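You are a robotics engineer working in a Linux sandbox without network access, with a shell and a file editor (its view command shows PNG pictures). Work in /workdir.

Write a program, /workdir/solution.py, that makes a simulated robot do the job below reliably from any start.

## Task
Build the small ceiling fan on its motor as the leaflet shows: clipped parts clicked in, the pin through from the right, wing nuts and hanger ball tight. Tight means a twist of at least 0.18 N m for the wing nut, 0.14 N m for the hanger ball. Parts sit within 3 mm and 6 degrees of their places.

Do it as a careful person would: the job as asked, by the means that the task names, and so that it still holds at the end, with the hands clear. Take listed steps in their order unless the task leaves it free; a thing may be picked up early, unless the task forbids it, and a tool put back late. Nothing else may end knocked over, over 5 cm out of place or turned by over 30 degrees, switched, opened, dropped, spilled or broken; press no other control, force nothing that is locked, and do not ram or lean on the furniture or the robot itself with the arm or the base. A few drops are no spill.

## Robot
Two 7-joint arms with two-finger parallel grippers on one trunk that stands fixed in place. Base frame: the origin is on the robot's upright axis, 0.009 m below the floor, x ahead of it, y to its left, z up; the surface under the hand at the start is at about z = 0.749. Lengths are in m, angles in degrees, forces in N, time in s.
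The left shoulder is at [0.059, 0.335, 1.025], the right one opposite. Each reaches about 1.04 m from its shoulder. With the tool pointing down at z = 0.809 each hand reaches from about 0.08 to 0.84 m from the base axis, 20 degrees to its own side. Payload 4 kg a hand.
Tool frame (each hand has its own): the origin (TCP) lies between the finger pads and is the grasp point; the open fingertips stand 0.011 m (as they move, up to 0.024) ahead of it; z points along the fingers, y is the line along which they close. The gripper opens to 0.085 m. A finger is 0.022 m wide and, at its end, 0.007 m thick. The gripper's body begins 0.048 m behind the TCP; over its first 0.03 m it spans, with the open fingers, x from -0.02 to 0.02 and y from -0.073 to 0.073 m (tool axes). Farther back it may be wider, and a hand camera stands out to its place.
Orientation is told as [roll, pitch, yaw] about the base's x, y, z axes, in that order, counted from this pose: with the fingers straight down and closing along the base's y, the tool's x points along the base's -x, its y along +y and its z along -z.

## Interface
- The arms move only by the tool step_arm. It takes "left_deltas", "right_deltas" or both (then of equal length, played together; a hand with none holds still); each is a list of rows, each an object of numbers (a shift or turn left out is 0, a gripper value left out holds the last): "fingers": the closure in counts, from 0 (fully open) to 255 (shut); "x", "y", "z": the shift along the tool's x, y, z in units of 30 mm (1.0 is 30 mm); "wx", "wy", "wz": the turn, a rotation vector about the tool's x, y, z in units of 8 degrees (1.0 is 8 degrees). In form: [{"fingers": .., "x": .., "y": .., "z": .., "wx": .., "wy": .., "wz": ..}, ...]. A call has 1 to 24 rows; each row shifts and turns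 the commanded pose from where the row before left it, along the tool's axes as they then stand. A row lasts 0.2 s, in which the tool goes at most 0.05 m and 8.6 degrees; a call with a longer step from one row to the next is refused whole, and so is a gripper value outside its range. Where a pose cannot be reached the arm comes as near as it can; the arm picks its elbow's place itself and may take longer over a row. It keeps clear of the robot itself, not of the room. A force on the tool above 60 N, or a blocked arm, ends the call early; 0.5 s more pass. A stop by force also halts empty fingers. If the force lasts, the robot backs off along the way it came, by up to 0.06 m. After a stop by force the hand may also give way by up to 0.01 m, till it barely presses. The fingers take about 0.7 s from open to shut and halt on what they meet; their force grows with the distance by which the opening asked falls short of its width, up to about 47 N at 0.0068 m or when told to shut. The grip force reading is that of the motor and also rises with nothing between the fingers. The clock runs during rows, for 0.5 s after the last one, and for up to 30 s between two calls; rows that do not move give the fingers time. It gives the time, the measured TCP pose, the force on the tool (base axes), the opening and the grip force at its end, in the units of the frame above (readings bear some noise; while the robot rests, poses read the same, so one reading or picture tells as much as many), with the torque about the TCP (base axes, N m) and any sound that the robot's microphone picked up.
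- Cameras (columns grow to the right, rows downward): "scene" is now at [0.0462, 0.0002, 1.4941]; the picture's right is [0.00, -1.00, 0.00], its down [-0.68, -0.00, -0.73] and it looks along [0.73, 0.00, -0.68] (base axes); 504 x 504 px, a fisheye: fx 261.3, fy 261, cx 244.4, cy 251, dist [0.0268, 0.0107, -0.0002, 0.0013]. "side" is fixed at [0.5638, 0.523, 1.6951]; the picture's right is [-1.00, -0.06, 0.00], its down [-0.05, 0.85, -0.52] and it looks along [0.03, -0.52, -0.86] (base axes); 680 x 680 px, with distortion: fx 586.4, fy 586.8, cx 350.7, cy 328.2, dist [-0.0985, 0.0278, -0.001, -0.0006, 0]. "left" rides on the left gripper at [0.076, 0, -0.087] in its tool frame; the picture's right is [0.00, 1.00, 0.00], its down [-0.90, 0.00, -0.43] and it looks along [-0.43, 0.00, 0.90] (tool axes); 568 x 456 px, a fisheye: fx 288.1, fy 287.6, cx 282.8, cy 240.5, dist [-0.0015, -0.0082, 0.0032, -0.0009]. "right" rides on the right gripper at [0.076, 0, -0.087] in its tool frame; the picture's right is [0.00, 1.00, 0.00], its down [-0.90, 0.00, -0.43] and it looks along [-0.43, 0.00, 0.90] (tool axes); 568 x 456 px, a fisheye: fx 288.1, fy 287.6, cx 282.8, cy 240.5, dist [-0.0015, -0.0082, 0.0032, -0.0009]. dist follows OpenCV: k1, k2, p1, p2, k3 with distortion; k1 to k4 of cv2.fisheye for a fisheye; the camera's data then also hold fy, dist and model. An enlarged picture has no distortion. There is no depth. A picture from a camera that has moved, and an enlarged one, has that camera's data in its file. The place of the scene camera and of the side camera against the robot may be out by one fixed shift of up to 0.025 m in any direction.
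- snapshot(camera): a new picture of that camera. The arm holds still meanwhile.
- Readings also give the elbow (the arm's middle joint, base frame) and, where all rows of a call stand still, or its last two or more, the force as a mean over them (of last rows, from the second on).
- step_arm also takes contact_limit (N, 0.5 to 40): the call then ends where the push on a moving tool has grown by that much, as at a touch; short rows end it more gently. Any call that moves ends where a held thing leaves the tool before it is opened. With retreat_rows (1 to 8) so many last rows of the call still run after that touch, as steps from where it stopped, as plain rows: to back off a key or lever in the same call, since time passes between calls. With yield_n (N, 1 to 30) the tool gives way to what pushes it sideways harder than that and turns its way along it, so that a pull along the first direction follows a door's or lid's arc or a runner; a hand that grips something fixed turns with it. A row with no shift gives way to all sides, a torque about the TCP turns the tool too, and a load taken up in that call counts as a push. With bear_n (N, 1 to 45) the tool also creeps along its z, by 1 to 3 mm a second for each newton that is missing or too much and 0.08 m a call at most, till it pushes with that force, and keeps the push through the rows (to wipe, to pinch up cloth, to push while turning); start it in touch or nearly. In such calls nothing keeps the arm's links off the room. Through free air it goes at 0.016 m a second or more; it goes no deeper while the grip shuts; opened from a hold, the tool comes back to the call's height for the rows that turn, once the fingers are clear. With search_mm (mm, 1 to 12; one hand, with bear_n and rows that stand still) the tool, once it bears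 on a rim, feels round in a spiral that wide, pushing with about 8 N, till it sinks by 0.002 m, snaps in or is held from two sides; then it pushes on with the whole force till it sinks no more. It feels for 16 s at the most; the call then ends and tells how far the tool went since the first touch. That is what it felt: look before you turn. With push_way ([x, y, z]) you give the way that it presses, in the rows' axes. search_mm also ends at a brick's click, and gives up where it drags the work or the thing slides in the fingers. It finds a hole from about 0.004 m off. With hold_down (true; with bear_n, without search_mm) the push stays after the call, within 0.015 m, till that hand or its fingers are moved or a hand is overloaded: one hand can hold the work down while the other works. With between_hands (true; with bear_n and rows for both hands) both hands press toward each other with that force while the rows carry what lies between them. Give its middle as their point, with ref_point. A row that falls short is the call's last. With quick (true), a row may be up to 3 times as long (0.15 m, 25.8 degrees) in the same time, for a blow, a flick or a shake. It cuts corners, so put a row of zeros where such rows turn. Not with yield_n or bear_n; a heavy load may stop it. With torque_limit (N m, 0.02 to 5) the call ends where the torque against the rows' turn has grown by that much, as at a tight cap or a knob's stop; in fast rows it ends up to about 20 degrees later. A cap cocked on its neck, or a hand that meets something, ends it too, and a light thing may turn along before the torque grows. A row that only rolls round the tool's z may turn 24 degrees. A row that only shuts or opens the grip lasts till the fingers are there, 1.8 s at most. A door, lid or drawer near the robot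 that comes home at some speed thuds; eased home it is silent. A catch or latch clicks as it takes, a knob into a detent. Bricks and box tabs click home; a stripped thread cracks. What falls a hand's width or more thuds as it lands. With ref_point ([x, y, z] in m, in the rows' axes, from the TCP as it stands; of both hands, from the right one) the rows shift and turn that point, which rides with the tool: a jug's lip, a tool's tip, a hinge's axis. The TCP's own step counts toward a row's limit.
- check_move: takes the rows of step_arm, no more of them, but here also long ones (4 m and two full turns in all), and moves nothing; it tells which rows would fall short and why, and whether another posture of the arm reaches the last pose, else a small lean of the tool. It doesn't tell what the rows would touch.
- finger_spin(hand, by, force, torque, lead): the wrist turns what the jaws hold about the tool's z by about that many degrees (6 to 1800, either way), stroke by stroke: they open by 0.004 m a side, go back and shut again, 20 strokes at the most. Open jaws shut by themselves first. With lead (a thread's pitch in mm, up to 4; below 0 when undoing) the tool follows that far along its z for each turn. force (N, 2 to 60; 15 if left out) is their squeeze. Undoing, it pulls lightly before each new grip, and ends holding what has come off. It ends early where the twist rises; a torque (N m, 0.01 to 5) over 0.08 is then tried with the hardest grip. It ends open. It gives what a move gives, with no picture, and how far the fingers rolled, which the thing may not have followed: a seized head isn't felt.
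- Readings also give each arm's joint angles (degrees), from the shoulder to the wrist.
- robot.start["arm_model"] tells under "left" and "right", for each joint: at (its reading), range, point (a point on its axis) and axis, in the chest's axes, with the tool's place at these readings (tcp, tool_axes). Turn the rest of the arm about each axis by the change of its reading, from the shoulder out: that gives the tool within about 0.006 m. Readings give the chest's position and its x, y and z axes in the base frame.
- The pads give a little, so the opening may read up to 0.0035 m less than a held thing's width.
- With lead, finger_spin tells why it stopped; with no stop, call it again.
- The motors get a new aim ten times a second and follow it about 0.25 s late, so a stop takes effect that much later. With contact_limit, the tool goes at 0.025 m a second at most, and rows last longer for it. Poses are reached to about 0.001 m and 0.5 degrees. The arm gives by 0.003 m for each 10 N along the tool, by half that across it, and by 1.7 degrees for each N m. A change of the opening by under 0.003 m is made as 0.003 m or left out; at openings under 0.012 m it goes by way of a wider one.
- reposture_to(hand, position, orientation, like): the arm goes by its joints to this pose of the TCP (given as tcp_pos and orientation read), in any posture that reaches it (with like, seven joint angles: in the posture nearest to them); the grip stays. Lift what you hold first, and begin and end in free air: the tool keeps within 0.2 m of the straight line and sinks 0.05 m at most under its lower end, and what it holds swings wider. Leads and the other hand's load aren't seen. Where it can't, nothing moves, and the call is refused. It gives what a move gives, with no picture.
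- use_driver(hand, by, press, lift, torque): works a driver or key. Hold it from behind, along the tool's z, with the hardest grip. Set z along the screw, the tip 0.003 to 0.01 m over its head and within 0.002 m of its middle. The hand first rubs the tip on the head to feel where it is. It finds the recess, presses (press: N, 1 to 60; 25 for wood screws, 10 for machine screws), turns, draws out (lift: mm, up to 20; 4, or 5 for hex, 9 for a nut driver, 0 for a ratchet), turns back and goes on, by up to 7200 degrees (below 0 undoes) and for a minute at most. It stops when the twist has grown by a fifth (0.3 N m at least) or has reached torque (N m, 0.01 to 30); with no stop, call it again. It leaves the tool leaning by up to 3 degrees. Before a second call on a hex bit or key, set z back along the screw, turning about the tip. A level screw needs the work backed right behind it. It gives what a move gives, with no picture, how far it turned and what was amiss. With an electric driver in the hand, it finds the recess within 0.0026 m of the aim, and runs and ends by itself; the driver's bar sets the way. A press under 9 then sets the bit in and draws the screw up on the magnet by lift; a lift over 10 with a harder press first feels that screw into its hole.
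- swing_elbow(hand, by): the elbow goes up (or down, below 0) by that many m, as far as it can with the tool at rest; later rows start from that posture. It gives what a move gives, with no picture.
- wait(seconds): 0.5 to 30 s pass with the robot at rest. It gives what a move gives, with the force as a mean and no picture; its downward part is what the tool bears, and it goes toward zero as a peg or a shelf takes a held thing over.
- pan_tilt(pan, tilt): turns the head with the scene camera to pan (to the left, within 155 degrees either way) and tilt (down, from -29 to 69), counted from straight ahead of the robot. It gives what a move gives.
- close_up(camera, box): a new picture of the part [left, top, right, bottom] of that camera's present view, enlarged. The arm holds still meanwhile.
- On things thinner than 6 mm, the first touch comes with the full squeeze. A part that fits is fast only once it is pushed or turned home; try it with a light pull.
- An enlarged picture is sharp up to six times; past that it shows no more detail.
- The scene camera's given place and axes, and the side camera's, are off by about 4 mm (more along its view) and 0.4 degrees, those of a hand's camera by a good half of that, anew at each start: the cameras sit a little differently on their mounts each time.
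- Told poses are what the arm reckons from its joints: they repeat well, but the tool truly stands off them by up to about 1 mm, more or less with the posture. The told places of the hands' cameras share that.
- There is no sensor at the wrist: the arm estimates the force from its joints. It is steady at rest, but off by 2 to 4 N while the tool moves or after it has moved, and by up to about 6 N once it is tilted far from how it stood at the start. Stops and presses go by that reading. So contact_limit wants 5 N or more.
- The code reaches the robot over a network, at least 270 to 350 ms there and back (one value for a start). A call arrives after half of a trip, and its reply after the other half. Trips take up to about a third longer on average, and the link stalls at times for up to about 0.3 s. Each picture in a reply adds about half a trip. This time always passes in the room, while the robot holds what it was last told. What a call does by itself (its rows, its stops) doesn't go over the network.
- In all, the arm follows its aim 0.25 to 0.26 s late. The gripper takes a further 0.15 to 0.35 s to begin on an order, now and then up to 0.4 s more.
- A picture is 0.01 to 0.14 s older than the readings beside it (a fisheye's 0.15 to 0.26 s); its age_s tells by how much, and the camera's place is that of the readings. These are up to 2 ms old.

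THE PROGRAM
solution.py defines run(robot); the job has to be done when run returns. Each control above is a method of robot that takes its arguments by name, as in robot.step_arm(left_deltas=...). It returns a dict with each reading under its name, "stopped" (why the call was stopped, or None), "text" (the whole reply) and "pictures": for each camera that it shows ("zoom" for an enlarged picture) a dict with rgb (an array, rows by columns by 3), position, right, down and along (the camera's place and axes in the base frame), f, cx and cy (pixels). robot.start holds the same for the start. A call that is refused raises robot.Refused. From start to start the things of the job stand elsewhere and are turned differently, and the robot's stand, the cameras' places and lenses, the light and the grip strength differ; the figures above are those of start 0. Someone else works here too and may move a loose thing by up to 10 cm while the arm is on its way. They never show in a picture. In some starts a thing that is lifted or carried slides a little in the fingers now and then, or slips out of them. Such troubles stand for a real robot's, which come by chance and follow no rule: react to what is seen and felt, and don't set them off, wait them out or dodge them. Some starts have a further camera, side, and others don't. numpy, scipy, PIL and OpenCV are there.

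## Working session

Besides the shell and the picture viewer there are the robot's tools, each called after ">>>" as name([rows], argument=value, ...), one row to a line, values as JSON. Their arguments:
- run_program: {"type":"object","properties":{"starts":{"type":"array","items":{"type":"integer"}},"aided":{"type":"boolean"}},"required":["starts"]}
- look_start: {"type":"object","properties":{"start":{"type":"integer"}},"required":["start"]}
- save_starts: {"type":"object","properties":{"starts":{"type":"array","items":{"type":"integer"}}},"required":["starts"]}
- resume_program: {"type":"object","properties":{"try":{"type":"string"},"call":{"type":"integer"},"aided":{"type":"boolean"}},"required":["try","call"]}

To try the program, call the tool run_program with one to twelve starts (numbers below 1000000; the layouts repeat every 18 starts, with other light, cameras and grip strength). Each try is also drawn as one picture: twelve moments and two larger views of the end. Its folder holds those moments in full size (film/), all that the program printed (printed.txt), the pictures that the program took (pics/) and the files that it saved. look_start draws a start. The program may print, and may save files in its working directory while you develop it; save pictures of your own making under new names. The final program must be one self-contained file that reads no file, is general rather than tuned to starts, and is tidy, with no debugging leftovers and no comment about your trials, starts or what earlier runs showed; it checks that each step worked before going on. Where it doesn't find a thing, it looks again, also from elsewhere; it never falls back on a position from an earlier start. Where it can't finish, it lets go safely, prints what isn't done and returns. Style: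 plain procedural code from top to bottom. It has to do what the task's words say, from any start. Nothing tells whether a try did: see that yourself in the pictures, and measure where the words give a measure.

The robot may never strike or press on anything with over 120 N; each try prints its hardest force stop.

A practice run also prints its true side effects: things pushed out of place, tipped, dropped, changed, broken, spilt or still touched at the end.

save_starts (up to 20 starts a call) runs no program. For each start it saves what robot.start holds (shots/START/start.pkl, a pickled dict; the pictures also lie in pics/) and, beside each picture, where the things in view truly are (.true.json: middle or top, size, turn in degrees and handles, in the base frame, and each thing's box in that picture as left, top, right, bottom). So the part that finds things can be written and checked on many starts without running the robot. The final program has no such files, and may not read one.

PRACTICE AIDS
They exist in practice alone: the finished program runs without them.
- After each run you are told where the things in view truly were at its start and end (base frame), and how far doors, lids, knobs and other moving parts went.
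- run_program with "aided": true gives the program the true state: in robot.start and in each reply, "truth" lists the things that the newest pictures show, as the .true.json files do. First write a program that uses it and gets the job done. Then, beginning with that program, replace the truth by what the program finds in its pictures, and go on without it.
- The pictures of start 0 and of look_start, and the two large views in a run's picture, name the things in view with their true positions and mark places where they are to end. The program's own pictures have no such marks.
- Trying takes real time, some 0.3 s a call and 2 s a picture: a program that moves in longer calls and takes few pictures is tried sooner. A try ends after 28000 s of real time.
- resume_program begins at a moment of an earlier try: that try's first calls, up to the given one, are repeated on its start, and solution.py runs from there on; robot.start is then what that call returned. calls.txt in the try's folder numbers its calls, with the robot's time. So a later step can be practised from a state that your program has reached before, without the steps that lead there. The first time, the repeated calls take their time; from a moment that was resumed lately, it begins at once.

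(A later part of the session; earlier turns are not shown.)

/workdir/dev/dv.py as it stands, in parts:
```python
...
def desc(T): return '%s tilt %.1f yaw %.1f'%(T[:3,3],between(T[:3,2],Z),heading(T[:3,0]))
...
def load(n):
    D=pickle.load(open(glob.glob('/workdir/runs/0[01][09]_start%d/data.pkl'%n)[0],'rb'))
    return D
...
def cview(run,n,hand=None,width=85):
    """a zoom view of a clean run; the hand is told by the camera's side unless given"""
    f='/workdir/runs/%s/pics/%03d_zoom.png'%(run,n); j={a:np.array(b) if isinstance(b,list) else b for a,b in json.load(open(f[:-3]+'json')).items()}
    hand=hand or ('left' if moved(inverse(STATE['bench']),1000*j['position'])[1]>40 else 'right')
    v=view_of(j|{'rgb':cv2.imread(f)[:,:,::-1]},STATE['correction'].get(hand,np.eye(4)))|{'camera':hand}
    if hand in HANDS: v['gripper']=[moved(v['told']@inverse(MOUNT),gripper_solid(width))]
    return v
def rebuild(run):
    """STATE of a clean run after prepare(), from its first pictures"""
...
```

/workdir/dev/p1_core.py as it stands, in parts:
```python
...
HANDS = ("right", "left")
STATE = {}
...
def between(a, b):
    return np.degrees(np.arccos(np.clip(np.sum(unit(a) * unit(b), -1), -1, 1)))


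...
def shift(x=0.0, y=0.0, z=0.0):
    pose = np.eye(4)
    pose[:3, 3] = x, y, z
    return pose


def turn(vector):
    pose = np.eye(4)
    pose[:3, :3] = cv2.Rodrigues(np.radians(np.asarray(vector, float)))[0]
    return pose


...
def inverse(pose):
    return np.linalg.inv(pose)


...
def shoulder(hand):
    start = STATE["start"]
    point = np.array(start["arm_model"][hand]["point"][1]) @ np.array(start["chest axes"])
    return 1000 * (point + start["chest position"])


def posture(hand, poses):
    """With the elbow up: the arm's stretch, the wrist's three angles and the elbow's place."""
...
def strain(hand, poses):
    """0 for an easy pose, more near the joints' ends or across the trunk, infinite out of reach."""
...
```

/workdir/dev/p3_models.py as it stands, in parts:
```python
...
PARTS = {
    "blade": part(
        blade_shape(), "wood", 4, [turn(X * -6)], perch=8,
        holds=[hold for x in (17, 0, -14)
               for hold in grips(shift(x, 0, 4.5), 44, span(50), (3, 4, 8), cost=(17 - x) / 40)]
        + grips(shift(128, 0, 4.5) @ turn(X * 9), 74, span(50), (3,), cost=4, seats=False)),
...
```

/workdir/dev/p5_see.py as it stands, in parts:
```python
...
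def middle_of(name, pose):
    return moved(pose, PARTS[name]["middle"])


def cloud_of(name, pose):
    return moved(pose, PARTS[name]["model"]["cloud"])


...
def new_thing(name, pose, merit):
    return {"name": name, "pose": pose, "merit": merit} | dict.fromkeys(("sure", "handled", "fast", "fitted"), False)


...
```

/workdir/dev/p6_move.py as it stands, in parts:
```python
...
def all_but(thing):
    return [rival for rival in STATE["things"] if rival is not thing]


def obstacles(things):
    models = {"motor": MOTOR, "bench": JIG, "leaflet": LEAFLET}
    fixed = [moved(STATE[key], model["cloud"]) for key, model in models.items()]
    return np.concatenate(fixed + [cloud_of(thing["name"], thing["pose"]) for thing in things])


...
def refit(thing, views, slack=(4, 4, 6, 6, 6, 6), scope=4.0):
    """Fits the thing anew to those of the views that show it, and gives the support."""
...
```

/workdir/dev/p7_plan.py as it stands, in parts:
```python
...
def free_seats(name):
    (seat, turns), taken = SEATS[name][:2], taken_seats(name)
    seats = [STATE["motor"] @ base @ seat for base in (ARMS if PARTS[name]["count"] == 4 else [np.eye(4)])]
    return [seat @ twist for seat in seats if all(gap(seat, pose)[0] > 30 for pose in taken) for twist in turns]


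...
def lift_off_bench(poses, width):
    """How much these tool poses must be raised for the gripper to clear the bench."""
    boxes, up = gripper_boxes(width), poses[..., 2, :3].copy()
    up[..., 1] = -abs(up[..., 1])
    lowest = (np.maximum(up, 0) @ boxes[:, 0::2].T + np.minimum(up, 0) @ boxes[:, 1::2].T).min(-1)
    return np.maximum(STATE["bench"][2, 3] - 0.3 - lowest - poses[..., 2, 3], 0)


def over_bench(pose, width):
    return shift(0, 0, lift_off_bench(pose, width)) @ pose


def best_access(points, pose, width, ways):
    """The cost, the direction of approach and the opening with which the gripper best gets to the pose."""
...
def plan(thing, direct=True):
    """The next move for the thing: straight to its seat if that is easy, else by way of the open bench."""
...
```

```bash
cd /workdir && cat dev/dv.py; sed -n 1,40p dev/x_dev.py; ls runs/074_start733582/pics | sed -n '170,360p' | grep png | tr '\n' ' '; cat dev/sheet.py; for d in runs/*; do n=${d##*start}; if [ $((n%18)) = 10 ]; then echo $d $(ls $d | grep -c pkl); fi; done
```

```text
import sys,glob,pickle,time
for f in sorted(glob.glob('/workdir/dev/p[0-9]*.py')): exec(compile(open(f).read(),f,'exec'))
np.set_printoptions(suppress=True,precision=2,linewidth=200)
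def overlay(view,items,size=None,blockers=()):
    im=np.ascontiguousarray(view['rgb'][:,:,::-1].clip(0,255).astype('uint8'))
    for model,pose in items:
        s,o=seen_edges(model,pose,view,blockers)
        for p,k in zip(project(view,moved(pose,model['points'][s])),o): cv2.circle(im,tuple((p*16).round().astype(int).tolist()),12,(0,0,255) if k else (0,255,255),-1,cv2.LINE_AA,4)
    return cv2.resize(im,(size,size),interpolation=cv2.INTER_AREA) if size else im
def sheet(ims,cols,name='/workdir/my/a.png'):
    ims=list(ims)+[ims[0]*0]*(-len(ims)%cols); cv2.imwrite(name,np.vstack([np.hstack(ims[i:i+cols]) for i in range(0,len(ims),cols)]))
def desc(T): return '%s tilt %.1f yaw %.1f'%(T[:3,3],between(T[:3,2],Z),heading(T[:3,0]))
def fit_dims(make,dims,groups,spreads=(1.0,.6,.4,.25,.2,.15),vs=0.3,prior=2.0):
    """groups: list of [pose, views, slack(, blockers)]; per-view shifts allowed (sigma vs)."""
    dims=np.array(dims,float); nd=len(dims); nv=sum(len(g[1]) for g in groups); n=nd+6*len(groups)+3*nv; x=np.zeros(n)
    K=np.diag(1/np.r_[np.full(nd,prior),np.concatenate([np.r_[g[2][:3],np.radians(g[2][3:])] for g in groups]),np.full(3*nv,vs)]**2)
    for sp in np.repeat(spreads,3):
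        m=make(*dims); D=[]
        for i in range(nd):
            for e in (1e-3,-1e-3,2e-4,-2e-4):
                q=make(*(dims+e*np.eye(nd)[i]))['points']
                if q.shape==m['points'].shape and abs(q-m['points']).max()<.05: D.append((q-m['points'])/e); break
            else: D.append(m['points']*0)
        D=np.array(D); A=K.copy(); b=-K@x; k=0; sc=[]
        for gi,g in enumerate(groups):
            for v in g[1]:
                o=nd+6*len(groups)+3*k; k+=1; T=shift(*x[o:o+3])@g[0]; bl=g[3] if len(g)>3 else ()
                e=find_edges(m,T,v,2.5*sp,bl)
                if not e: continue
                s,_=seen_edges(m,T,v,bl); er,w,sl,P=edge_errors(e,T,sp); J=np.zeros((len(er),n)); sc.append(w.mean())
                J[:,:nd]=np.einsum('dni,ni->nd',D[:,s],sl@T[:3,:3]); J[:,nd+6*gi:nd+6*gi+6]=np.c_[sl,np.cross(P-T[:3,3],sl)]; J[:,o:o+3]=sl
                W=J.T*w/(.3+2*sp)**2; A+=W@J; b+=W@er
        d=np.linalg.solve(A,b); x+=d; dims+=d[:nd]
        for gi,g in enumerate(groups):
            q=d[nd+6*gi:nd+6*gi+6]; g[0]=g[0].copy(); g[0][:3,:3]=turn(np.degrees(q[3:]))[:3,:3]@g[0][:3,:3]; g[0][:3,3]+=q[:3]
    print('dims',dims,'score %.2f'%np.mean(sc),'shift rms %.2f'%x[-3*nv:].std(),desc(groups[0][0]))
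    return make(*dims),dims
def load(n):
    D=pickle.load(open(glob.glob('/workdir/runs/0[01][09]_start%d/data.pkl'%n)[0],'rb'))
    return D
def fl(v): return v|{'rgb':v['rgb'].astype(np.float32)}
def pic(v,size=None):
    im=np.ascontiguousarray(v['rgb'][:,:,::-1].clip(0,255).astype('uint8'))
    return cv2.resize(im,(size,size),interpolation=cv2.INTER_AREA) if size else im
SETS=[0,1,2,3,4,5,6,8,10,12,14,17]
def prep(v):
    v=fl(v); v['camera']=v.get('hand','scene')
    v['gripper']=[moved(v['tool'],np.concatenate([box(a,b,s*c,s*d,e,f) for a,b,c,d,e,f in gripper_boxes(v['opening'])[:5] for s in (1,-1)]))] if 'tool' in v else []
    return v
def setup(n):
    D=load(n); STATE['greens']={}; STATE['failures']=0; STATE['motor']=D['M']['right']; STATE['bench']=STATE['motor']@shift(0,0,-53)
    for h in HANDS: colour_masks(prep(D['cal'][h][0]))
    return D
TN={'small blade':'blade','blade clamp':'clamp','short downrod':'downrod','clevis pin':'pin','yoke cover':'yoke cover','ceiling canopy':'canopy','wing nut':'wing nut'}
def check(things,truth):
    out=[]
    for t in things:
        c=[1000*np.array(q['centre'])-middle_of(t['name'],t['pose']) for q in truth if TN.get(q['name'])==t['name']]
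        e=min(np.linalg.norm(x[:2]) for x in c) if c else -1
        out.append('%s %.2f/%.0f%s'%(t['name'].split()[-1],t['merit'],e,'!!!' if e>10 else ''))
    print(len(things),' '.join(out))
def why(t,place,ways=None):
    name=t['name']; H=PARTS[name]['grips']; P=place@H['pose']; pts=np.concatenate([obstacles(all_but(t)),cloud_of(name,place)]); R=[]; cnt=[0,0,0]
    for i,p in enumerate(P):
        l=lift_off_bench(p,H['width'][i]); lean=between(p[:3,2],-Z)
        if l>1.5 or lean>68: continue
        cnt[0]+=1; st=[float(strain(h,p)) for h in HANDS]
        if min(st)==np.inf: continue
        cnt[1]+=1; p=shift(0,0,l)@p; q=pts[np.linalg.norm(pts-p[:3,3],axis=1)<250]; a=best_access(q,p,H['span'][i],ways or [Z,-p[:3,2]])
        loc=moved(inverse(p),q); loc[:,1]=abs(loc[:,1]); B=gripper_boxes(H['span'][i]+7); hit=np.all((loc[:,None]>B[:,0::2]-.3)&(loc[:,None]<B[:,1::2]+.3),2)
        R.append((round(a[0],1),round(lean),np.round(st,1).tolist(),np.flatnonzero(hit.any(0)).tolist(),moved(inverse(STATE['bench']),q[hit.any(1)][:1]).round().tolist()))
    print('  why',name,desc(inverse(STATE['bench'])@place),cnt,sum(r[0]<99 for r in R),[str(r).replace('np.float64','') for r in sorted(R)[:3]])
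import json
def runview(run,k,C=np.eye(4),hand='right'):
    f=sorted(glob.glob('/workdir/runs/%s*/pics/*zoom.png'%run))[k] if isinstance(k,int) else glob.glob('/workdir/runs/%s*/pics/%s_zoom.png'%(run,k))[0]
    j=json.load(open(f[:-3]+'json')); j={a:np.array(b) if isinstance(b,list) else b for a,b in j.items()}
    return view_of(j|{'rgb':cv2.imread(f)[:,:,::-1]},C)|{'camera':hand}
def ck(run,call=None):
    fs=sorted(glob.glob('/workdir/runs/%s*/ck_%s_*.pkl'%(run,call or '*')),key=lambda f:int(f.split('_')[-2])); s,d=pickle.load(open(fs[-1],'rb')); STATE.update(s); return d
def note(*a): print(*a)
def keep(*a): pass
def topview(extra=(),size=520,half=330):
    im=np.full((size,size,3),230,np.uint8); B=inverse(STATE['bench']); items=[(moved(STATE['bench'],JIG['faces']),(150,150,150)),(moved(STATE['motor'],MOTOR['faces']),(180,90,40)),(moved(STATE['leaflet'],LEAFLET['faces']),(255,255,255))]
    C={'wood':(60,110,170),'blue':(200,80,30),'black':(20,20,20),'orange':(0,120,255),'brass':(0,200,220),'steel':(0,0,255)}
    items+=[(solid_of(t),C[PARTS[t['name']]['colour']]) for t in STATE['things']]+[(e,(0,160,0)) for e in extra]
    F=[(f[:,2].max(),f,c) for s,c in items for f in moved(B,s)]
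    for z,f,c in sorted(F,key=lambda x:x[0]): cv2.fillConvexPoly(im,np.round((size/2-f[:,1::-1]*size/2/half)*16).astype(np.int32),tuple(int(v*(0.7+0.3*min(z,80)/80)) for v in c),cv2.LINE_AA,4)
    return im
def views_at(run,*calls):
    """the zoom views taken at these calls; loads the last checkpoint before the first"""
    d='/workdir/runs/'+run; cs=[int(l.split()[0]) for l in open(d+'/calls.txt') if 'close_up' in l]; fs=sorted(glob.glob(d+'/pics/*zoom.png'),key=lambda f:int(f.split('/')[-1].split('_')[0]))
    k=max((f for f in glob.glob(d+'/ck_*.pkl') if int(f.split('_')[-2])<calls[0]),key=lambda f:int(f.split('_')[-2])); STATE.update(pickle.load(open(k,'rb'))[0]); V=[]
    cs=cs[len(cs)-len(fs):]
    for c in calls:
        f=fs[cs.index(c)]; j={a:np.array(b) if isinstance(b,list) else b for a,b in json.load(open(f[:-3]+'json')).items()}
        h=j.get('of') or j.get('camera'); h=h if h in HANDS else min(STATE['hands'],key=lambda h:np.linalg.norm(1000*j['position']-shoulder(h)))
        V.append(view_of(j|{'rgb':cv2.imread(f)[:,:,::-1]},STATE['correction'][h])|{'camera':h})
    return V
def closeups(run,a,b): return [c for l in open('/workdir/runs/'+run+'/calls.txt') if 'close_up' in l and a<=(c:=int(l.split()[0]))<=b]
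def numbers(run): return sorted(int(f.split('/')[-1].split('_')[0]) for f in glob.glob('/workdir/runs/%s/pics/*_zoom.png'%run))
def cview(run,n,hand=None,width=85):
    """a zoom view of a clean run; the hand is told by the camera's side unless given"""
    f='/workdir/runs/%s/pics/%03d_zoom.png'%(run,n); j={a:np.array(b) if isinstance(b,list) else b for a,b in json.load(open(f[:-3]+'json')).items()}
    hand=hand or ('left' if moved(inverse(STATE['bench']),1000*j['position'])[1]>40 else 'right')
    v=view_of(j|{'rgb':cv2.imread(f)[:,:,::-1]},STATE['correction'].get(hand,np.eye(4)))|{'camera':hand}
    if hand in HANDS: v['gripper']=[moved(v['told']@inverse(MOUNT),gripper_solid(width))]
    return v
def rebuild(run):
    """STATE of a clean run after prepare(), from its first pictures"""
    import os
    c='/workdir/my/state_%s.pkl'%run
    if os.path.exists(c): STATE.update(pickle.load(open(c,'rb'))); return
    STATE.update(things=[],load=None,hands=list(HANDS),failures=0,tried=[],greens={},correction={h:np.eye(4) for h in HANDS},random=np.random.default_rng(0))
    N=numbers(run); k=0
    while True:
        head=cview(run,N[k],'scene%d'%k); k+=1; m,s=match_motor(head,795)
        if s>.45: break
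    set_motor(m); M=[]
    for h in HANDS[::-1]:
        V=[cview(run,n,h) for n in N[k:k+4]]; k+=4
        m,_=max((match_motor(V[0],z) for z in STATE['motor'][2,3]+np.array(span(30))),key=second); m,_=fit(MOTOR,m,V[:1],[9,9,20,.3,.3,5],4)
        m,STATE['correction'][h],s=calibrate(V,m); M.append(m); print(h,s,desc(m))
    set_motor(np.mean(M,0)); STATE['leaflet']=match_leaflet(head)
    STATE['leaflet'],_=fit(LEAFLET,STATE['leaflet']@shift(-5),[cview(run,n) for n in N[k:k+15]],[15,15,.01,.01,.01,3],20)
    pickle.dump(dict(STATE),open(c,'wb'))
def survey_views(run,first):
    N=numbers(run); k=N.index(first); return [cview(run,n,'left' if i<9 else 'right') for i,n in enumerate(N[k:k+15])]
def with_fitted(names):
    STATE['things']=[]
    for name in names: STATE['things'].append(dict(name=name,pose=free_seats(name)[0],merit=1,sure=True,handled=True,fast=True,fitted=True))
def close_pairs(run,first):
    """pairs of consecutive close looks at a small thing, with the point that they aim at"""
    out=[]; N=[n for n in numbers(run) if n>=first]; J=[json.load(open('/workdir/runs/%s/pics/%03d_zoom.json'%(run,n))) for n in N]; i=0
    def ray(j): return 1000*np.array(j['position']),unit(np.array(j['along'])+(284-j['cx'])/j['f']*np.array(j['right'])+(284-j['cy'])/j['f']*np.array(j['down']))
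    while i<len(N)-1:
        if J[i]['f']>1500 and J[i+1]['f']>1500:
            (a,u),(b,v)=ray(J[i]),ray(J[i+1]); s,t=np.linalg.lstsq(np.c_[u,-v],b-a,rcond=None)[0]
            if np.linalg.norm(a+s*u-b-t*v)<10 and abs(s-249)<25: out.append((N[i],N[i+1],(a+s*u+b+t*v)/2)); i+=1
        i+=1
    return out
def survey_starts(run, first):
    N=[n for n in numbers(run) if n>=first]; F=[json.load(open('/workdir/runs/%s/pics/%03d_zoom.json'%(run,n)))['f'] for n in N]; out=[]; i=0
    while i<len(N)-15:
        if all(540<f<680 for f in F[i:i+15]): out.append(N[i]); i+=15
        else: i+=1
    return out


import pickle, time, glob, traceback, os
np.set_printoptions(suppress=True, precision=2, linewidth=250)
TN={'small blade':'blade','blade clamp':'clamp','short downrod':'downrod','clevis pin':'pin','yoke cover':'yoke cover','ceiling canopy':'canopy','wing nut':'wing nut'}
DEV = {"calls": 0, "clock": 0}
def _fmt(a):
    if isinstance(a, (float, np.floating)): return "%.2f" % a
    if isinstance(a, (tuple, list)): return "(" + " ".join(_fmt(x) for x in a) + ")"
    if isinstance(a, dict): return "{" + " ".join(f"{k}:{_fmt(v)}" for k, v in a.items()) + "}"
    return str(a)
def note(*a):
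    with open("log.txt", "a") as f: print("%d t%.0f" % (DEV["calls"], DEV["clock"]), *map(_fmt, a), file=f)
def extra(r): return {k: r[k] for k in r if k not in STATE['start'] and k not in ('truth', 'pictures', 'stopped') and 'joints allow' not in k and 'mean force' not in k and 'stops so far' not in k and 'stopped in' not in k}
_call = call
def call(name, **arguments):
    DEV["calls"] += 1
    r = _call(name, **arguments)
    DEV["clock"] = r.get("clock", DEV["clock"]); DEV["last"] = name
    if r.get("stopped") and "contact_limit" not in arguments: note("STOPPED", name, r["stopped"])
    if "truth" in r: DEV["truth"] = r["truth"]
    for k in r:
        if "sound" in k or "heard" in k: note("SOUND", k, r[k])
    return r
def keep(tag, view, things=(), models=()):
    im = np.ascontiguousarray(view['rgb'][:, :, ::-1].clip(0, 255).astype('uint8'))
    items = [(PARTS[t["name"]]["model"], t["pose"]) for t in things] + list(models)
    for i, (model, pose) in enumerate(items):
        s, o = seen_edges(model, pose, view, [moved(p, m["faces"]) for j, (m, p) in enumerate(items) if j != i])
        for p, k in zip(project(view, moved(pose, model['points'][s])), o): cv2.circle(im, tuple((p * 16).round().astype(int).tolist()), 10, (0, 0, 255) if k else (0, 255, 255), -1, cv2.LINE_AA, 4)
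    for t in things:
        c = [(np.linalg.norm(e := middle_of(t["name"], t["pose"]) - 1000 * np.array(q["centre"])), e, q.get("tilt"), q.get("yaw")) for q in DEV.get("truth", []) if TN.get(q["name"]) == t["name"]]
        if c and tag[-1] != "a":
            c = min(c, key=lambda x: x[0]); note("   err" + "!!!" * int(c[0] > 2.5), tag, t["name"], c[1], "tilt %.0f/%s" % (between(t["pose"][:3, 2], Z), c[2]))
    cv2.imwrite("k%04d_%s.jpg" % (DEV["calls"], tag), im)
def checkpoint(tag, move=None):
    if DEV["last"] == "close_up": call("wait", seconds=0.5)
    if move: DEV["move"] = move
    note("== CHECKPOINT", tag)
    state = {k: v for k, v in STATE.items() if k != "robot"}
491_zoom.png 495_zoom.png 499_zoom.png 503_zoom.png 507_zoom.png 512_zoom.png 516_zoom.png 520_zoom.png 524_zoom.png 532_zoom.png 537_zoom.png 541_zoom.png 545_zoom.png 549_zoom.png 553_zoom.png 560_zoom.png 564_zoom.png 570_zoom.png 576_zoom.png 581_zoom.png 587_zoom.png 592_zoom.png 596_zoom.png 610_zoom.png 614_zoom.png 618_zoom.png 622_zoom.png 627_zoom.png 631_zoom.png 635_zoom.png 639_zoom.png 643_zoom.png 647_zoom.png 652_zoom.png 656_zoom.png 660_zoom.png 664_zoom.png 668_zoom.png 672_zoom.png 676_zoom.png 683_zoom.png 687_zoom.png 692_zoom.png 696_zoom.png 700_zoom.png 704_zoom.png 710_zoom.png 715_zoom.png 719_zoom.png 723_zoom.png 727_zoom.png 731_zoom.png 735_zoom.png 739_zoom.png 744_zoom.png 748_zoom.png 752_zoom.png 756_zoom.png 760_zoom.png 764_zoom.png 768_zoom.png 772_zoom.png 776_zoom.png 783_zoom.png 788_zoom.png 792_zoom.png 796_zoom.png 800_zoom.png 804_zoom.png 810_zoom.png 818_zoom.png 822_zoom.png 826_zoom.png 830_zoom.png 834_zoom.png 838_zoom.png 842_zoom.png 847_zoom.png 851_zoom.png 855_zoom.png 859_zoom.png 863_zoom.png 867_zoom.png 871_zoom.png 875_zoom.png 879_zoom.png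 886_zoom.png 890_zoom.png 894_zoom.png 899_zoom.png 903_zoom.png 907_zoom.png 913_zoom.png 917_zoom.png 921_zoom.png 925_zoom.png import sys,cv2,numpy as np,os
out=sys.argv[1]; cols=int(sys.argv[2]); size=int(sys.argv[3]); fs=sys.argv[4:]
rot=os.environ.get('ROT')
ims=[]
for f in fs:
    im=cv2.imread(f)
    if rot: im=im[::-1,::-1].copy()
    s=size/max(im.shape[:2]); im=cv2.resize(im,None,fx=s,fy=s,interpolation=cv2.INTER_AREA if s<1 else cv2.INTER_CUBIC)
    cv2.putText(im,os.path.basename(f)[:-4],(3,14),0,0.5,(0,0,255),1); ims.append(im)
H=max(i.shape[0] for i in ims); W=max(i.shape[1] for i in ims)
rows=-(-len(ims)//cols); S=np.zeros((rows*H,cols*W,3),np.uint8)
for k,i in enumerate(ims): S[k//cols*H:k//cols*H+i.shape[0],k%cols*W:k%cols*W+i.shape[1]]=i
cv2.imwrite(out,S)
runs/010_start10 1
runs/026_start10 87
runs/031_start10 30
runs/037_start28 95
runs/040_start100 92
runs/063_start867754 0
runs/074_start733582 0
```

```bash
cd /workdir && P=runs/074_start733582/pics; python3 dev/sheet.py my/b.png 5 300 $(for n in 537 541 545 549 553 560 564 570 576 581 587 592 596 610 614 618 622 627 921 925; do echo $P/${n}_zoom.png; done); sed -n 425,500p solution.py; grep -n "def obstacles" -A 26 solution.py; grep -n "^JIG" -A 14 solution.py
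```

```text
    """
    return [{"pose": turn(Z * spin) @ anchor @ turn(Y * lean) @ turn(Z * flip) @ DOWN
             @ shift(side * (11 - depth), 0, depth - fingertip(width)),
             "width": width, "seats": seats, "cost": cost + 7 / depth + 0.3 * abs(side)}
            for spin in spins for lean in leans for flip in (0, 180) for depth in depths
            for side in ((0, -1, 1) if corners else (0,))]


def part(model, colour, count, rests, holds, perch=0.0, layings=None):
    """Rests are the turns in which the part can lie, layings those in which it may be put down.

    Perch is how high above the bench it mostly lies.
    """
    corners = model["faces"].reshape(-1, 3)
    middle = (corners.min(0) + corners.max(0)) / 2

    def on_floor(turns):
        return [shift(0, 0, -moved(pose, corners - middle)[:, 2].min()) @ pose @ shift(*-middle) for pose in turns]

    return {"model": model, "colour": colour, "count": count, "perch": perch, "middle": middle,
            "radius": np.linalg.norm(corners - middle, axis=1).max(), "grips": holds,
            "rests": on_floor(rests), "layings": on_floor(layings or rests[:2])}


def span(limit, pitch=10):
    return range(-limit, limit + 1, pitch)


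MOTOR, JIG = motor_shape(), jig_shape()
LEAFLET = shape([loft([[(0, y, 0), (220, y, 0), (150, y, 260)] for y in (-210, 210)])], spacing=6)
UPRIGHT, LYING, INVERTED, ON_END = turn(Y * 0), turn(Y * 90), turn(Y * 180), turn(X * 90)
BALL_GRIPS = grips(shift(0, 0, 18), 40, span(30), (8,), range(0, 180, 15), corners=False)
PARTS = {
    "blade": part(
        blade_shape(), "wood", 4, [turn(X * -6)], perch=8,
        holds=[hold for x in (17, 0, -14)
               for hold in grips(shift(x, 0, 4.5), 44, span(50), (3, 4, 8), cost=(17 - x) / 40)]
        + grips(shift(128, 0, 4.5) @ turn(X * 9), 74, span(50), (3,), cost=4, seats=False)),
    "yoke cover": part(
        turned_shape((44.55, 0), (44.55, 30), (17.05, 44.2), (17.05, 55.3), (11.25, 55.3), (11.25, 42), (41.5, 28),
                     (41.5, 0)), "blue", 1, [UPRIGHT],
        grips(shift(0, 0, 52), 34, span(40), (5,), range(0, 180, 15), corners=False)
        + grips(shift(0, 0, 54.5), 34, range(-95, -54, 5), (6,), cost=2, seats=False, corners=False)
        + grips(shift(0, 43, 4), 4, range(120, 241, 20), (7,), range(0, 360, 45), cost=2, seats=False),
        layings=[turn(Y * tilt) for tilt in (0, 0, 24, 138)]),
    "canopy": part(
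        turned_shape((11.6, 0), (22, 0), (43.9, 13.55), (48.05, 33.75), (45, 33.75), (41.6, 15.8), (21.7, 3),
                     (11.6, 3)), "blue", 1, [UPRIGHT],
        grips(shift(0, 45.8, 30) @ turn(X * -11), 4, span(20), (10,), range(0, 360, 15), corners=False)),
    "downrod": part(
        rod_shape(), "blue", 1, [LYING @ turn(Z * roll) for roll in (0, 90, 45, 135)],
        grips(shift(0, 0, 98), 21, span(30), (14,), range(0, 180, 30), corners=False)
        + grips(shift(0, 0, 90), 21, (-55, -40, 40, 55), (6,), range(0, 180, 10), cost=1)
        + grips(shift(0, 0, 65), 21, range(60, 121, 15), (6,), range(0, 360, 10), seats=False, corners=False),
        layings=[LYING @ turn(Z * roll) for roll in range(0, 180, 10)]),
    "clamp": part(
        shape([prism(oblong(49.8, 22, 8, 5), 0, 6)], holes=three_holes(6)), "blue", 4, [UPRIGHT], perch=14,
        holds=[hold for spin, width in ((0, 22), (90, 50)) for depth, cost in ((4.5, 0), (3, 3))
               for hold in grips(shift(0, 0, 5.5), width, span(40, 5), (depth,), (spin,), cost + spin / 90)]),
    "hanger ball": part(
        turned_shape((6.35, 0), (11.9, 0), (17.4, 5), (20, 12.2), (20, 24), (6.35, 24)), "black", 1,
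        [UPRIGHT, INVERTED, LYING], BALL_GRIPS
        + grips(shift(0, 0, 17), 40, range(45, 316, 15), (7,), range(0, 180, 15), cost=2, seats=False, corners=False),
        layings=[tilt @ turn(Z * spin) for tilt in (UPRIGHT, turn(Y * 85)) for spin in (0, 45, 90, 135)]),
    "capacitor": part(
        block_shape(21.9, 0.9), "black", 1, [LYING, UPRIGHT, ON_END],
        grips(shift(0, 0, 17), 26, span(130), (3, 8))),
    "terminal block": part(
        block_shape(19.05, 1.2), "orange", 1, [LYING, UPRIGHT, ON_END],
        grips(shift(0, 0, 16), 26, span(130), (3, 8))),
    "pin": part(
        pin_shape(), "brass", 1, [UPRIGHT, turn(Y * -90)], grips(shift(-7), 12.6, span(60), (3.5, 5))
        + grips(shift(14), 5.2, span(40), (3.5,), cost=2, seats=False), layings=[UPRIGHT]),
    "wing nut": part(
        nut_shape(), "steel", 4, [UPRIGHT, turn(Y * 117), *(LYING @ turn(Z * roll) for roll in (0, -18, 18))],
        grips(shift(0, 0, 14), 31, span(170), (2, 3.5, 5.5, 9)), layings=[turn(Y * tilt) for tilt in (0, 0, 20, 117)]),
1008:def obstacles(things):
1009-    models = {"motor": MOTOR, "bench": JIG, "leaflet": LEAFLET}
1010-    fixed = [moved(STATE[key], model["cloud"]) for key, model in models.items()]
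1011-    return np.concatenate(fixed + [cloud_of(thing["name"], thing["pose"]) for thing in things])
1012-
1013-
1014-def height_map(points, spread):
1015-    """A function that tells how high the points rise within the spread of any places."""
1016-    def cells(places):
1017-        return tuple(np.moveaxis(np.clip(places[..., :2] / 5 + 300, 0, 599).astype(int), -1, 0))
1018-
1019-    heights = np.full((600, 600), STATE["bench"][2, 3], np.float32)
1020-    np.maximum.at(heights, cells(points), points[:, 2].astype(np.float32))
1021-    heights = cv2.dilate(heights, cv2.getStructuringElement(cv2.MORPH_ELLIPSE, (2 * int(spread / 5) + 1,) * 2))
1022-    return lambda places: heights[cells(places)]
1023-
1024-
1025-def room(points, pose, width, most=10.0):
1026-    """How near the gripper comes to any of the points, up to the given distance."""
1027-    local, boxes = moved(inverse(pose), points), gripper_boxes(width)
1028-    local[:, 1] = abs(local[:, 1])
1029-    lows, highs = boxes[:, 0::2], boxes[:, 1::2]
1030-    local = local[np.all((local > lows.min(0) - most) & (local < highs.max(0) + most), 1)][:, None]
1031-    return np.sqrt(np.sum((local - np.clip(local, lows, highs)) ** 2, 2).min(initial=most ** 2))
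1032-
1033-
1034-def swing_over(hand, goal, width):
```

View /workdir/my/b.png

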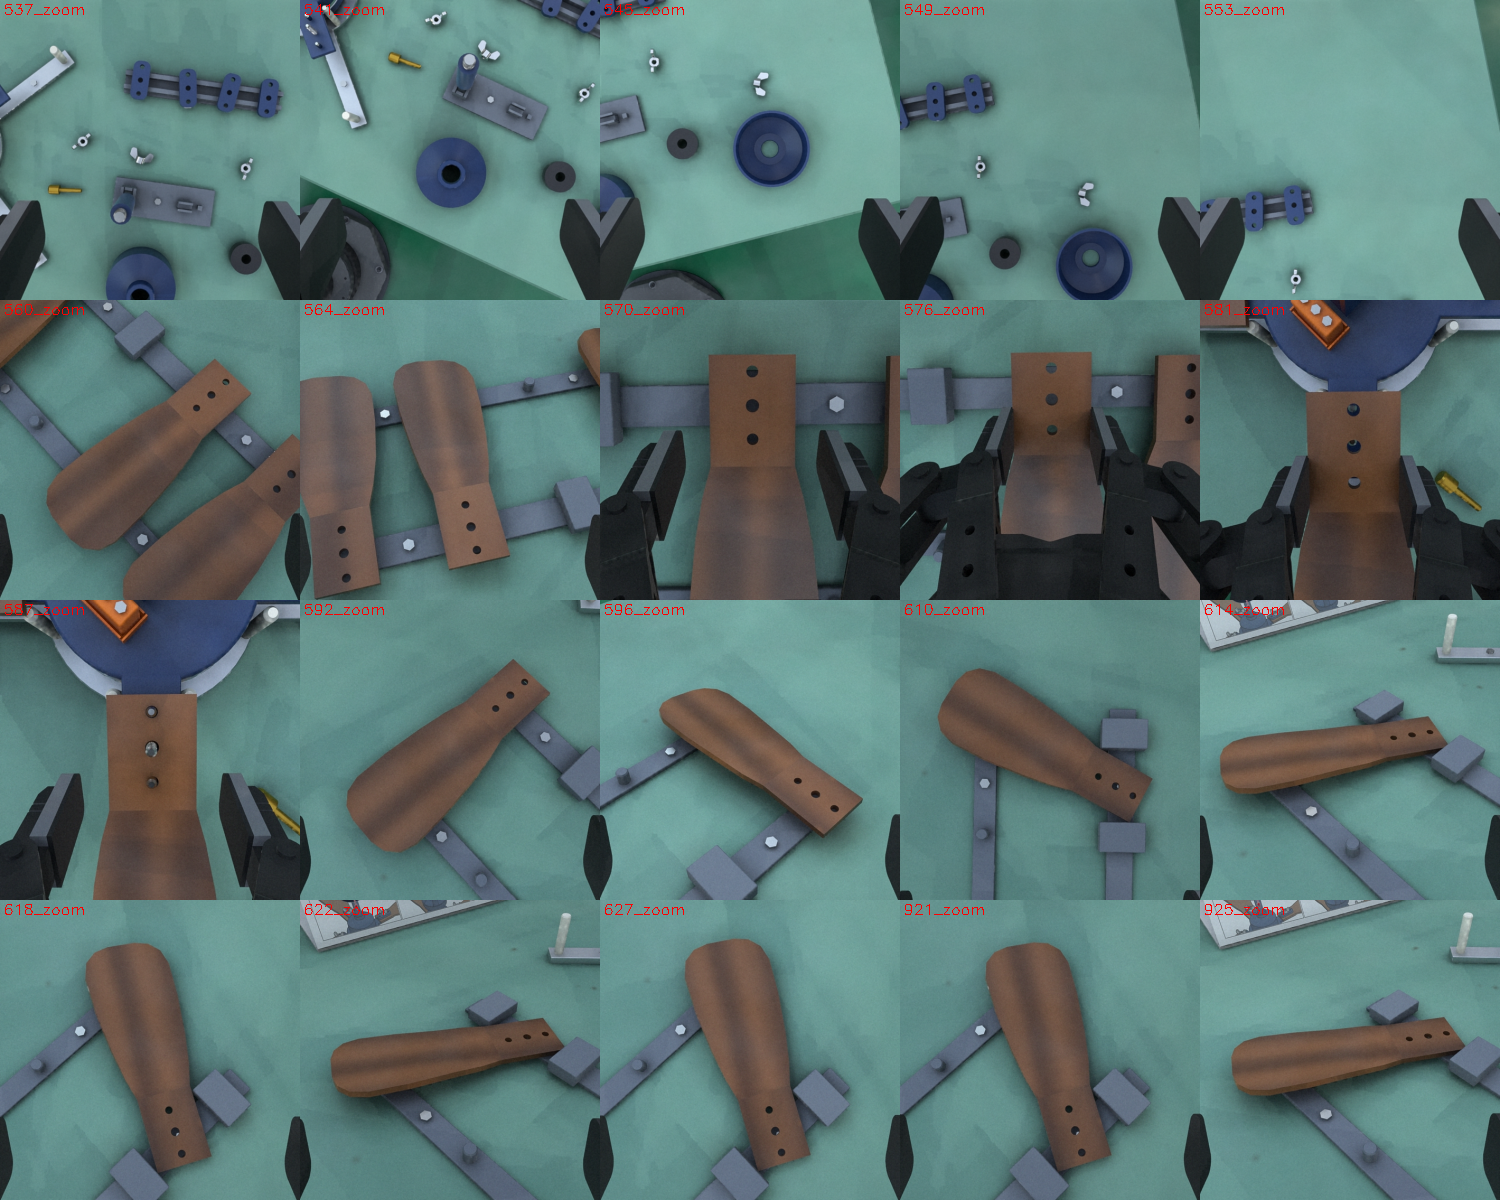

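>>> save_starts(starts=[733582])

```text
shots/733582: start.pkl, pics/000_scene.true.json, pics/000_right.true.json, pics/000_left.true.json, pics/000_side.true.json
```

```bash
cd /workdir && grep -n "^def strain" -B 42 -A 40 solution.py; grep -n "^def jig_shape" -A 22 solution.py; cat dev/n2.py | head -20
```

```text
105-    return np.array(STATE["reading"][f"{hand}_{name}"], float)
106-
107-
108-def other(hand):
109-    return "left" if hand == "right" else "right"
110-
111-
112-def tool(hand):
113-    pose = shift(*1000 * read(hand, "tcp_pos"))
114-    pose[:3, :3] = Rotation.from_euler("xyz", read(hand, "orientation"), degrees=True).as_matrix()
115-    return pose @ DOWN
116-
117-
118-def opening(hand):
119-    return 1000 * float(read(hand, "grip_width"))
120-
121-
122-def fingertip(width):
123-    """How far the fingertips stand ahead of the TCP at this opening."""
124-    return np.sqrt(57.15 ** 2 - (width / 2 - 5.5) ** 2) - 32.9
125-
126-
127-def shoulder(hand):
128-    start = STATE["start"]
129-    point = np.array(start["arm_model"][hand]["point"][1]) @ np.array(start["chest axes"])
130-    return 1000 * (point + start["chest position"])
131-
132-
133-def posture(hand, poses):
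134-    """With the elbow up: the arm's stretch, the wrist's three angles and the elbow's place."""
135-    along, across = poses[..., :3, 2], poses[..., :3, 1]
136-    wrist = poses[..., :3, 3] - HAND * along - shoulder(hand)
137-    stretch = np.linalg.norm(wrist, axis=-1)
138-    hinge = unit(np.cross(Z, wrist))
139-    cosine = np.clip((UPPER_ARM ** 2 + stretch ** 2 - FOREARM ** 2) / (2 * UPPER_ARM * stretch), -1, 1)[..., None]
140-    elbow = UPPER_ARM * (cosine * unit(wrist) + np.sqrt(1 - cosine ** 2) * np.cross(unit(wrist), hinge))
141-    forearm = unit(wrist - elbow)
142-    bend_axis = unit(np.cross(forearm, along))
143-    return (stretch, between_about(hinge, bend_axis, forearm), between(forearm, along),
144-            between_about(bend_axis, -across, -along), elbow + shoulder(hand))
145-
146-
147:def strain(hand, poses):
148-    """0 for an easy pose, more near the joints' ends or across the trunk, infinite out of reach."""
149-    stretch, roll, bend, twist, elbow = posture(hand, poses)
150-    inward = heading(elbow - shoulder(hand)) * (1 if hand == "right" else -1)
151-    shares = np.array([(stretch - 690) / 40, (340 - stretch) / 60, (bend - 98) / 15, (45 - bend) / 27,
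152-                       (abs(roll) - 85) / 70, (abs(twist) - 135) / 33, (inward - 38) / 16])
153-    return np.where(shares.max(0) > 1, np.inf, np.tensordot([3, 3, 3, 3, 25, 3, 3], np.maximum(shares, 0) ** 2, 1))
154-
155-
156-def line(start, goal, pace=45.0):
157-    """Poses on the straight way to the goal, no more than one row apart."""
158-    distance, angle = gap(start, goal)
159-    count = int(max(distance / pace, angle / 8.3)) + 1
160-    return [shift(*(goal - start)[:3, 3] * t) @ start @ turn(turn_of(inverse(start) @ goal) * t)
161-            for t in np.arange(1, count + 1) / count]
162-
163-
164-def to_polar(hand, pose, twist):
165-    """A pose as the wrist's bearing and range from the shoulder, the height, two leans and the roll."""
166-    wrist = moved(pose, -HAND * Z) - shoulder(hand)
167-    local = turn(-Z * heading(wrist)) @ pose
168-    lean = swing(-Z, local[:3, 2])
169-    roll = heading((turn(-lean) @ local)[:3, 0])
170-    return np.array([heading(wrist), np.hypot(*wrist[:2]), pose[2, 3], *lean[:2], twist + wrap(roll - twist)])
171-
172-
173-def from_polar(hand, values):
174-    """The reverse, drawn in toward the shoulder where the arm would be too short."""
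175-    bearing, extent, height, lean_x, lean_y, roll = values
176-    pose = turn([lean_x, lean_y, 0]) @ turn(Z * (roll + 180)) @ DOWN
177-    rise = height - HAND * pose[2, 2] - shoulder(hand)[2]
178-    wrist = shift(min(extent, np.sqrt(732 ** 2 - rise ** 2)), 0, rise)
179-    return shift(*shoulder(hand)) @ turn(Z * bearing) @ wrist @ pose @ shift(0, 0, HAND)
180-
181-
182-def within_reach(hand, pose):
183-    return from_polar(hand, to_polar(hand, pose, 0))
184-
185-
186-def rows_along(start, path):
187-    rows = []
365:def jig_shape():
366-    """The cradle and the racks that are bolted down round it; the origin is on the bench under the motor."""
367-    def post(x, y, radius, height):
368-        return prism(circle(radius, 8) + [x, y], 0, height)
369-
370-    spoke = [box(-30, 114, -10, 10, 0, 4), post(57, 0, 4, 8), post(102, 0, 4.5, 52),
371-             post(-27, 19.4, 4, 50), post(-27, -19.4, 4, 50)]
372-    cradle = [moved(arm, solid) for arm in ARMS for solid in spoke] + [lathe([(66, 0), (66, 5), (56, 5), (56, 36)])]
373-    blade_rack = [box(-182, 142, 252, 277, 0, 4), box(-182, 142, 376, 397, 0, 4)]
374-    for x in (-155, -65, 25, 115):
375-        blade_rack += [box(x - 12, x + 12, 245, 285, 0, 16), post(x, 387, 5, 15)]
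376-    blade_rack += [post(x, y, 4, 8) for x in (-110, 70) for y in (265, 387)]
377-    clamp_rack = [box(103, 137, -430, -218, 0, 4), box(108, 114, -430, -218, 0, 14), box(126, 132, -430, -218, 0, 14)]
378-    rod_stand = [box(-60, -10, -361, -225, 0, 4), box(-49, -21, -254, -236, 0, 30), post(-35, -286, 4, 8),
379-                 box(-43, -27, -324, -306, 0, 22), box(-38, -32, -341, -335, 0, 12)]
380-    return shape(cradle + blade_rack + clamp_rack + rod_stand, spacing=2)
381-
382-
383-def three_holes(thickness):
384-    return [(x, z, 2.95 if x else 3.35, facing) for x in (-DOWEL_PITCH, 0, DOWEL_PITCH)
385-            for z, facing in ((0, -1), (thickness, 1))]
386-
387-
def makeshift2(name, pose):
    holds = []
    for spin in np.arange(0, 180, 15) + heading(pose[:3, np.abs(pose[2, :3]).argmin()]):
        frame = inverse(pose) @ shift(*middle_of(name, pose)) @ turn(Z * spin)
        cloud = cloud_of(name, inverse(frame))
        for end, leans in ((0, span(65, 13)), (1, (39, 52, 65)), (-1, (-39, -52, -65))):
            points = cloud[end * cloud[:, 0] > (end * cloud[:, 0]).max() - 8]
            patches = [points[side * points[:, 1] > (side * points[:, 1]).max() - 0.7] for side in (1, -1)]
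            a, b = (np.r_[patch[:, :2].mean(0), np.percentile(patch[:, 2], 70)] for patch in patches)
            anchor, skew = frame @ shift(*(a + b)[:2] / 2, min(a[2], b[2])), np.hypot(*(a - b)[::2])
            if end * (a + b)[0] / 2 > (end * cloud[:, 0]).max() - 6:
                holds += grips(anchor, round(np.ptp(points[:, 1])), leans, (3.5,), cost=1 + skew / 3 + 4 * abs(end), seats=False)
    return holds
def takeable(thing, choice):
    name=thing['name']; holds={k:np.array([h[k] for h in choice]) for k in choice[0]}; place=settled(name,thing['pose'])
    take,_=grip_costs(name,place[None],np.array([False]),holds); pts=np.concatenate([obstacles(all_but(thing)),cloud_of(name,place)]); pts=pts[np.linalg.norm(pts-place[:3,3],axis=1)<280]; best=np.inf; seen=set()
    for c in np.argsort(take[0])[:np.isfinite(take).sum()]:
        h=c%len(choice)
        if take[0,c]>best: break
        if h in seen: continue
```

```bash
cd /workdir/dev && cat > t_far.py <<'E'
from dv import *
run='074_start733582'; rebuild(run); S=pickle.load(open('/workdir/shots/733582/start.pkl','rb')); S.pop('pictures'); STATE.update(start=S,reading=S)
print('motor',desc(STATE['motor']),'shoulder',shoulder('left'),'leaflet',desc(inverse(STATE['bench'])@STATE['leaflet']))
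STATE['things']=[]
for s in free_seats('blade'):
    if s[0,3]<STATE['motor'][0,3]: STATE['things'].append(dict(name='blade',pose=s,merit=1,sure=True,handled=True,fast=True,fitted=True))
def blade(mid,yaw,ns):
    t=new_thing('blade',shift(*mid)@turn(Z*yaw)@shift(*-PARTS['blade']['middle']),1); V=[cview(run,n,'left') for n in ns]
    for _ in range(2): s=refit(t,V)
    print('fit',s,desc(t['pose']),middle_of('blade',t['pose'])); return t
a=blade((857,303,752),86,(592,596)); b=blade((843,303,746),59,(618,622))
pickle.dump((dict(STATE),a,b),open('/workdir/my/far.pkl','wb'))
def detail(t,place):
    G=PARTS['blade']['grips']; pts=np.concatenate([obstacles(all_but(t)),cloud_of('blade',place)]); R=[]
    for g in G:
        p=place@g['pose']; l=float(lift_off_bench(p,g['width'])); st=[float(strain(h,p)) for h in HANDS]; po=posture('left',p)
        R.append((round(float(po[0])),np.round(po[1:4]).tolist(),g['pose'][:3,3].round().tolist(),round(float(between(p[:3,2],-Z))),round(l,1),np.round(st,1).tolist(),best_access(pts,over_bench(p,g['width']),g['width'],[Z,-p[:3,2]])[0] if min(st)<99 else None))
    for r in sorted(R,key=lambda r:(min(r[5]),r[0]))[:8]: print('  ',r)
for t in (a,b):
    t0=time.time(); plan(t); print(time.time()-t0); detail(t,t['pose'])
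for s in free_seats('blade'): print('seat',desc(s)); detail(a,s)
E
python3 t_far.py
```

```text
left 0.5536893977155624 [719.03 -21.93 786.29] tilt 0.1 yaw -4.1
right 0.542549718631864 [719.   -22.   786.83] tilt 0.1 yaw -3.9
motor [719.02 -21.96 786.56] tilt 0.0 yaw -4.0 shoulder [  59.9  335.4 1024.9] leaflet [288.47 123.21   0.01] tilt 0.0 yaw -13.0
fit 0.6476316827426769 [851.81 234.31 749.9 ] tilt 0.1 yaw 85.9 [856.7  303.19 752.4 ]
fit 0.6215145149681891 [807.08 244.25 739.28] tilt 4.3 yaw 58.6 [842.96 302.87 746.35]
plan blade {'hand': None, 'cost': inf, 'final': None, 'seats': None, 'width': None, 'take': None, 'put': None}
0.31392550468444824
   (799, [-10.0, 94.0, -90.0], [2.0, 0.0, 18.0], 10, 0.0, [inf, inf], None)
   (799, [-10.0, 94.0, -90.0], [5.0, 0.0, 18.0], 10, 0.0, [inf, inf], None)
   (799, [-10.0, 94.0, -90.0], [-1.0, 0.0, 19.0], 10, 0.0, [inf, inf], None)
   (799, [-10.0, 94.0, 90.0], [2.0, 0.0, 18.0], 10, 0.0, [inf, inf], None)
   (799, [-10.0, 94.0, 90.0], [-1.0, 0.0, 19.0], 10, 0.0, [inf, inf], None)
   (799, [-10.0, 94.0, 90.0], [5.0, -0.0, 18.0], 10, 0.0, [inf, inf], None)
   (799, [-10.0, 93.0, -89.0], [-12.0, 0.0, 18.0], 10, 0.0, [inf, inf], None)
   (799, [-10.0, 93.0, -89.0], [-9.0, 0.0, 18.0], 10, 0.0, [inf, inf], None)
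plan blade {'hand': None, 'cost': inf, 'final': None, 'seats': None, 'width': None, 'take': None, 'put': None}
3.7564032077789307
   (699, [58.0, 73.0, -70.0], [-23.0, 0.0, 23.0], 54, 8.4, [1.6, 0.1], np.float64(4.4960374148442535))
   (699, [58.0, 73.0, -70.0], [-23.0, 0.0, 21.0], 54, 9.8, [1.6, 0.1], np.float64(7.118061678105615))
   (699, [58.0, 73.0, 110.0], [-23.0, -0.0, 23.0], 54, 0.0, [1.6, 0.1], inf)
   (699, [58.0, 73.0, 110.0], [-23.0, -0.0, 21.0], 54, 0.0, [1.6, 0.1], inf)
   (699, [47.0, 70.0, -77.0], [-32.0, 0.0, 14.0], 44, 6.7, [2.7, 0.1], inf)
   (699, [47.0, 70.0, -77.0], [-31.0, 0.0, 14.0], 44, 6.8, [2.8, 0.1], inf)
   (699, [47.0, 70.0, 103.0], [-32.0, 0.0, 14.0], 44, 6.7, [2.7, 0.1], inf)
   (699, [47.0, 70.0, 103.0], [-31.0, 0.0, 14.0], 44, 6.8, [2.8, 0.1], inf)
seat [783.92  34.46 786.56] tilt 0.0 yaw 41.0
   (738, [19.0, 90.0, 72.0], [-28.0, 0.0, 19.0], 20, 0.0, [0.0, inf], 0)
   (738, [19.0, 89.0, 72.0], [-27.0, 0.0, 19.0], 20, 0.0, [0.0, inf], 0)
   (733, [29.0, 80.0, 77.0], [10.0, 0.0, 16.0], 30, 0.0, [0.1, inf], 0)
   (734, [29.0, 82.0, 75.0], [14.0, -0.0, 23.0], 30, 0.0, [0.1, inf], 0)
   (734, [29.0, 81.0, 76.0], [13.0, -0.0, 18.0], 30, 0.0, [0.1, inf], 0)
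   (735, [29.0, 83.0, 75.0], [15.0, -0.0, 25.0], 30, 0.0, [0.1, inf], 0)
   (739, [19.0, 89.0, 72.0], [-22.0, 0.0, 16.0], 20, 0.0, [0.1, inf], 0)
   (740, [19.0, 90.0, 72.0], [-20.0, 0.0, 22.0], 20, 0.0, [0.1, inf], 0)
seat [775.44 -86.87 786.56] tilt 0.0 yaw -49.0
   (683, [-17.0, 42.0, -33.0], [-4.0, -0.0, 18.0], 30, 0.0, [1.4, 0.0], 0)
   (685, [-16.0, 43.0, -32.0], [-3.0, -0.0, 23.0], 30, 0.0, [1.4, 0.0], 0)
   (686, [-16.0, 43.0, -32.0], [-2.0, -0.0, 25.0], 30, 0.0, [1.5, 0.0], 0)
   (688, [-16.0, 43.0, -32.0], [1.0, 0.0, 17.0], 30, 0.0, [1.5, 0.0], 0)
   (689, [-16.0, 43.0, -32.0], [2.0, 0.0, 16.0], 30, 0.0, [1.5, 0.0], 0)
   (694, [-16.0, 44.0, -31.0], [7.0, 0.0, 15.0], 30, 0.0, [1.6, 0.0], 0)
   (695, [-16.0, 45.0, -31.0], [8.0, 0.0, 21.0], 30, 0.0, [1.6, 0.0], 0)
   (695, [-16.0, 45.0, -31.0], [8.0, 0.0, 20.0], 30, 0.0, [1.6, 0.0], 0)
```

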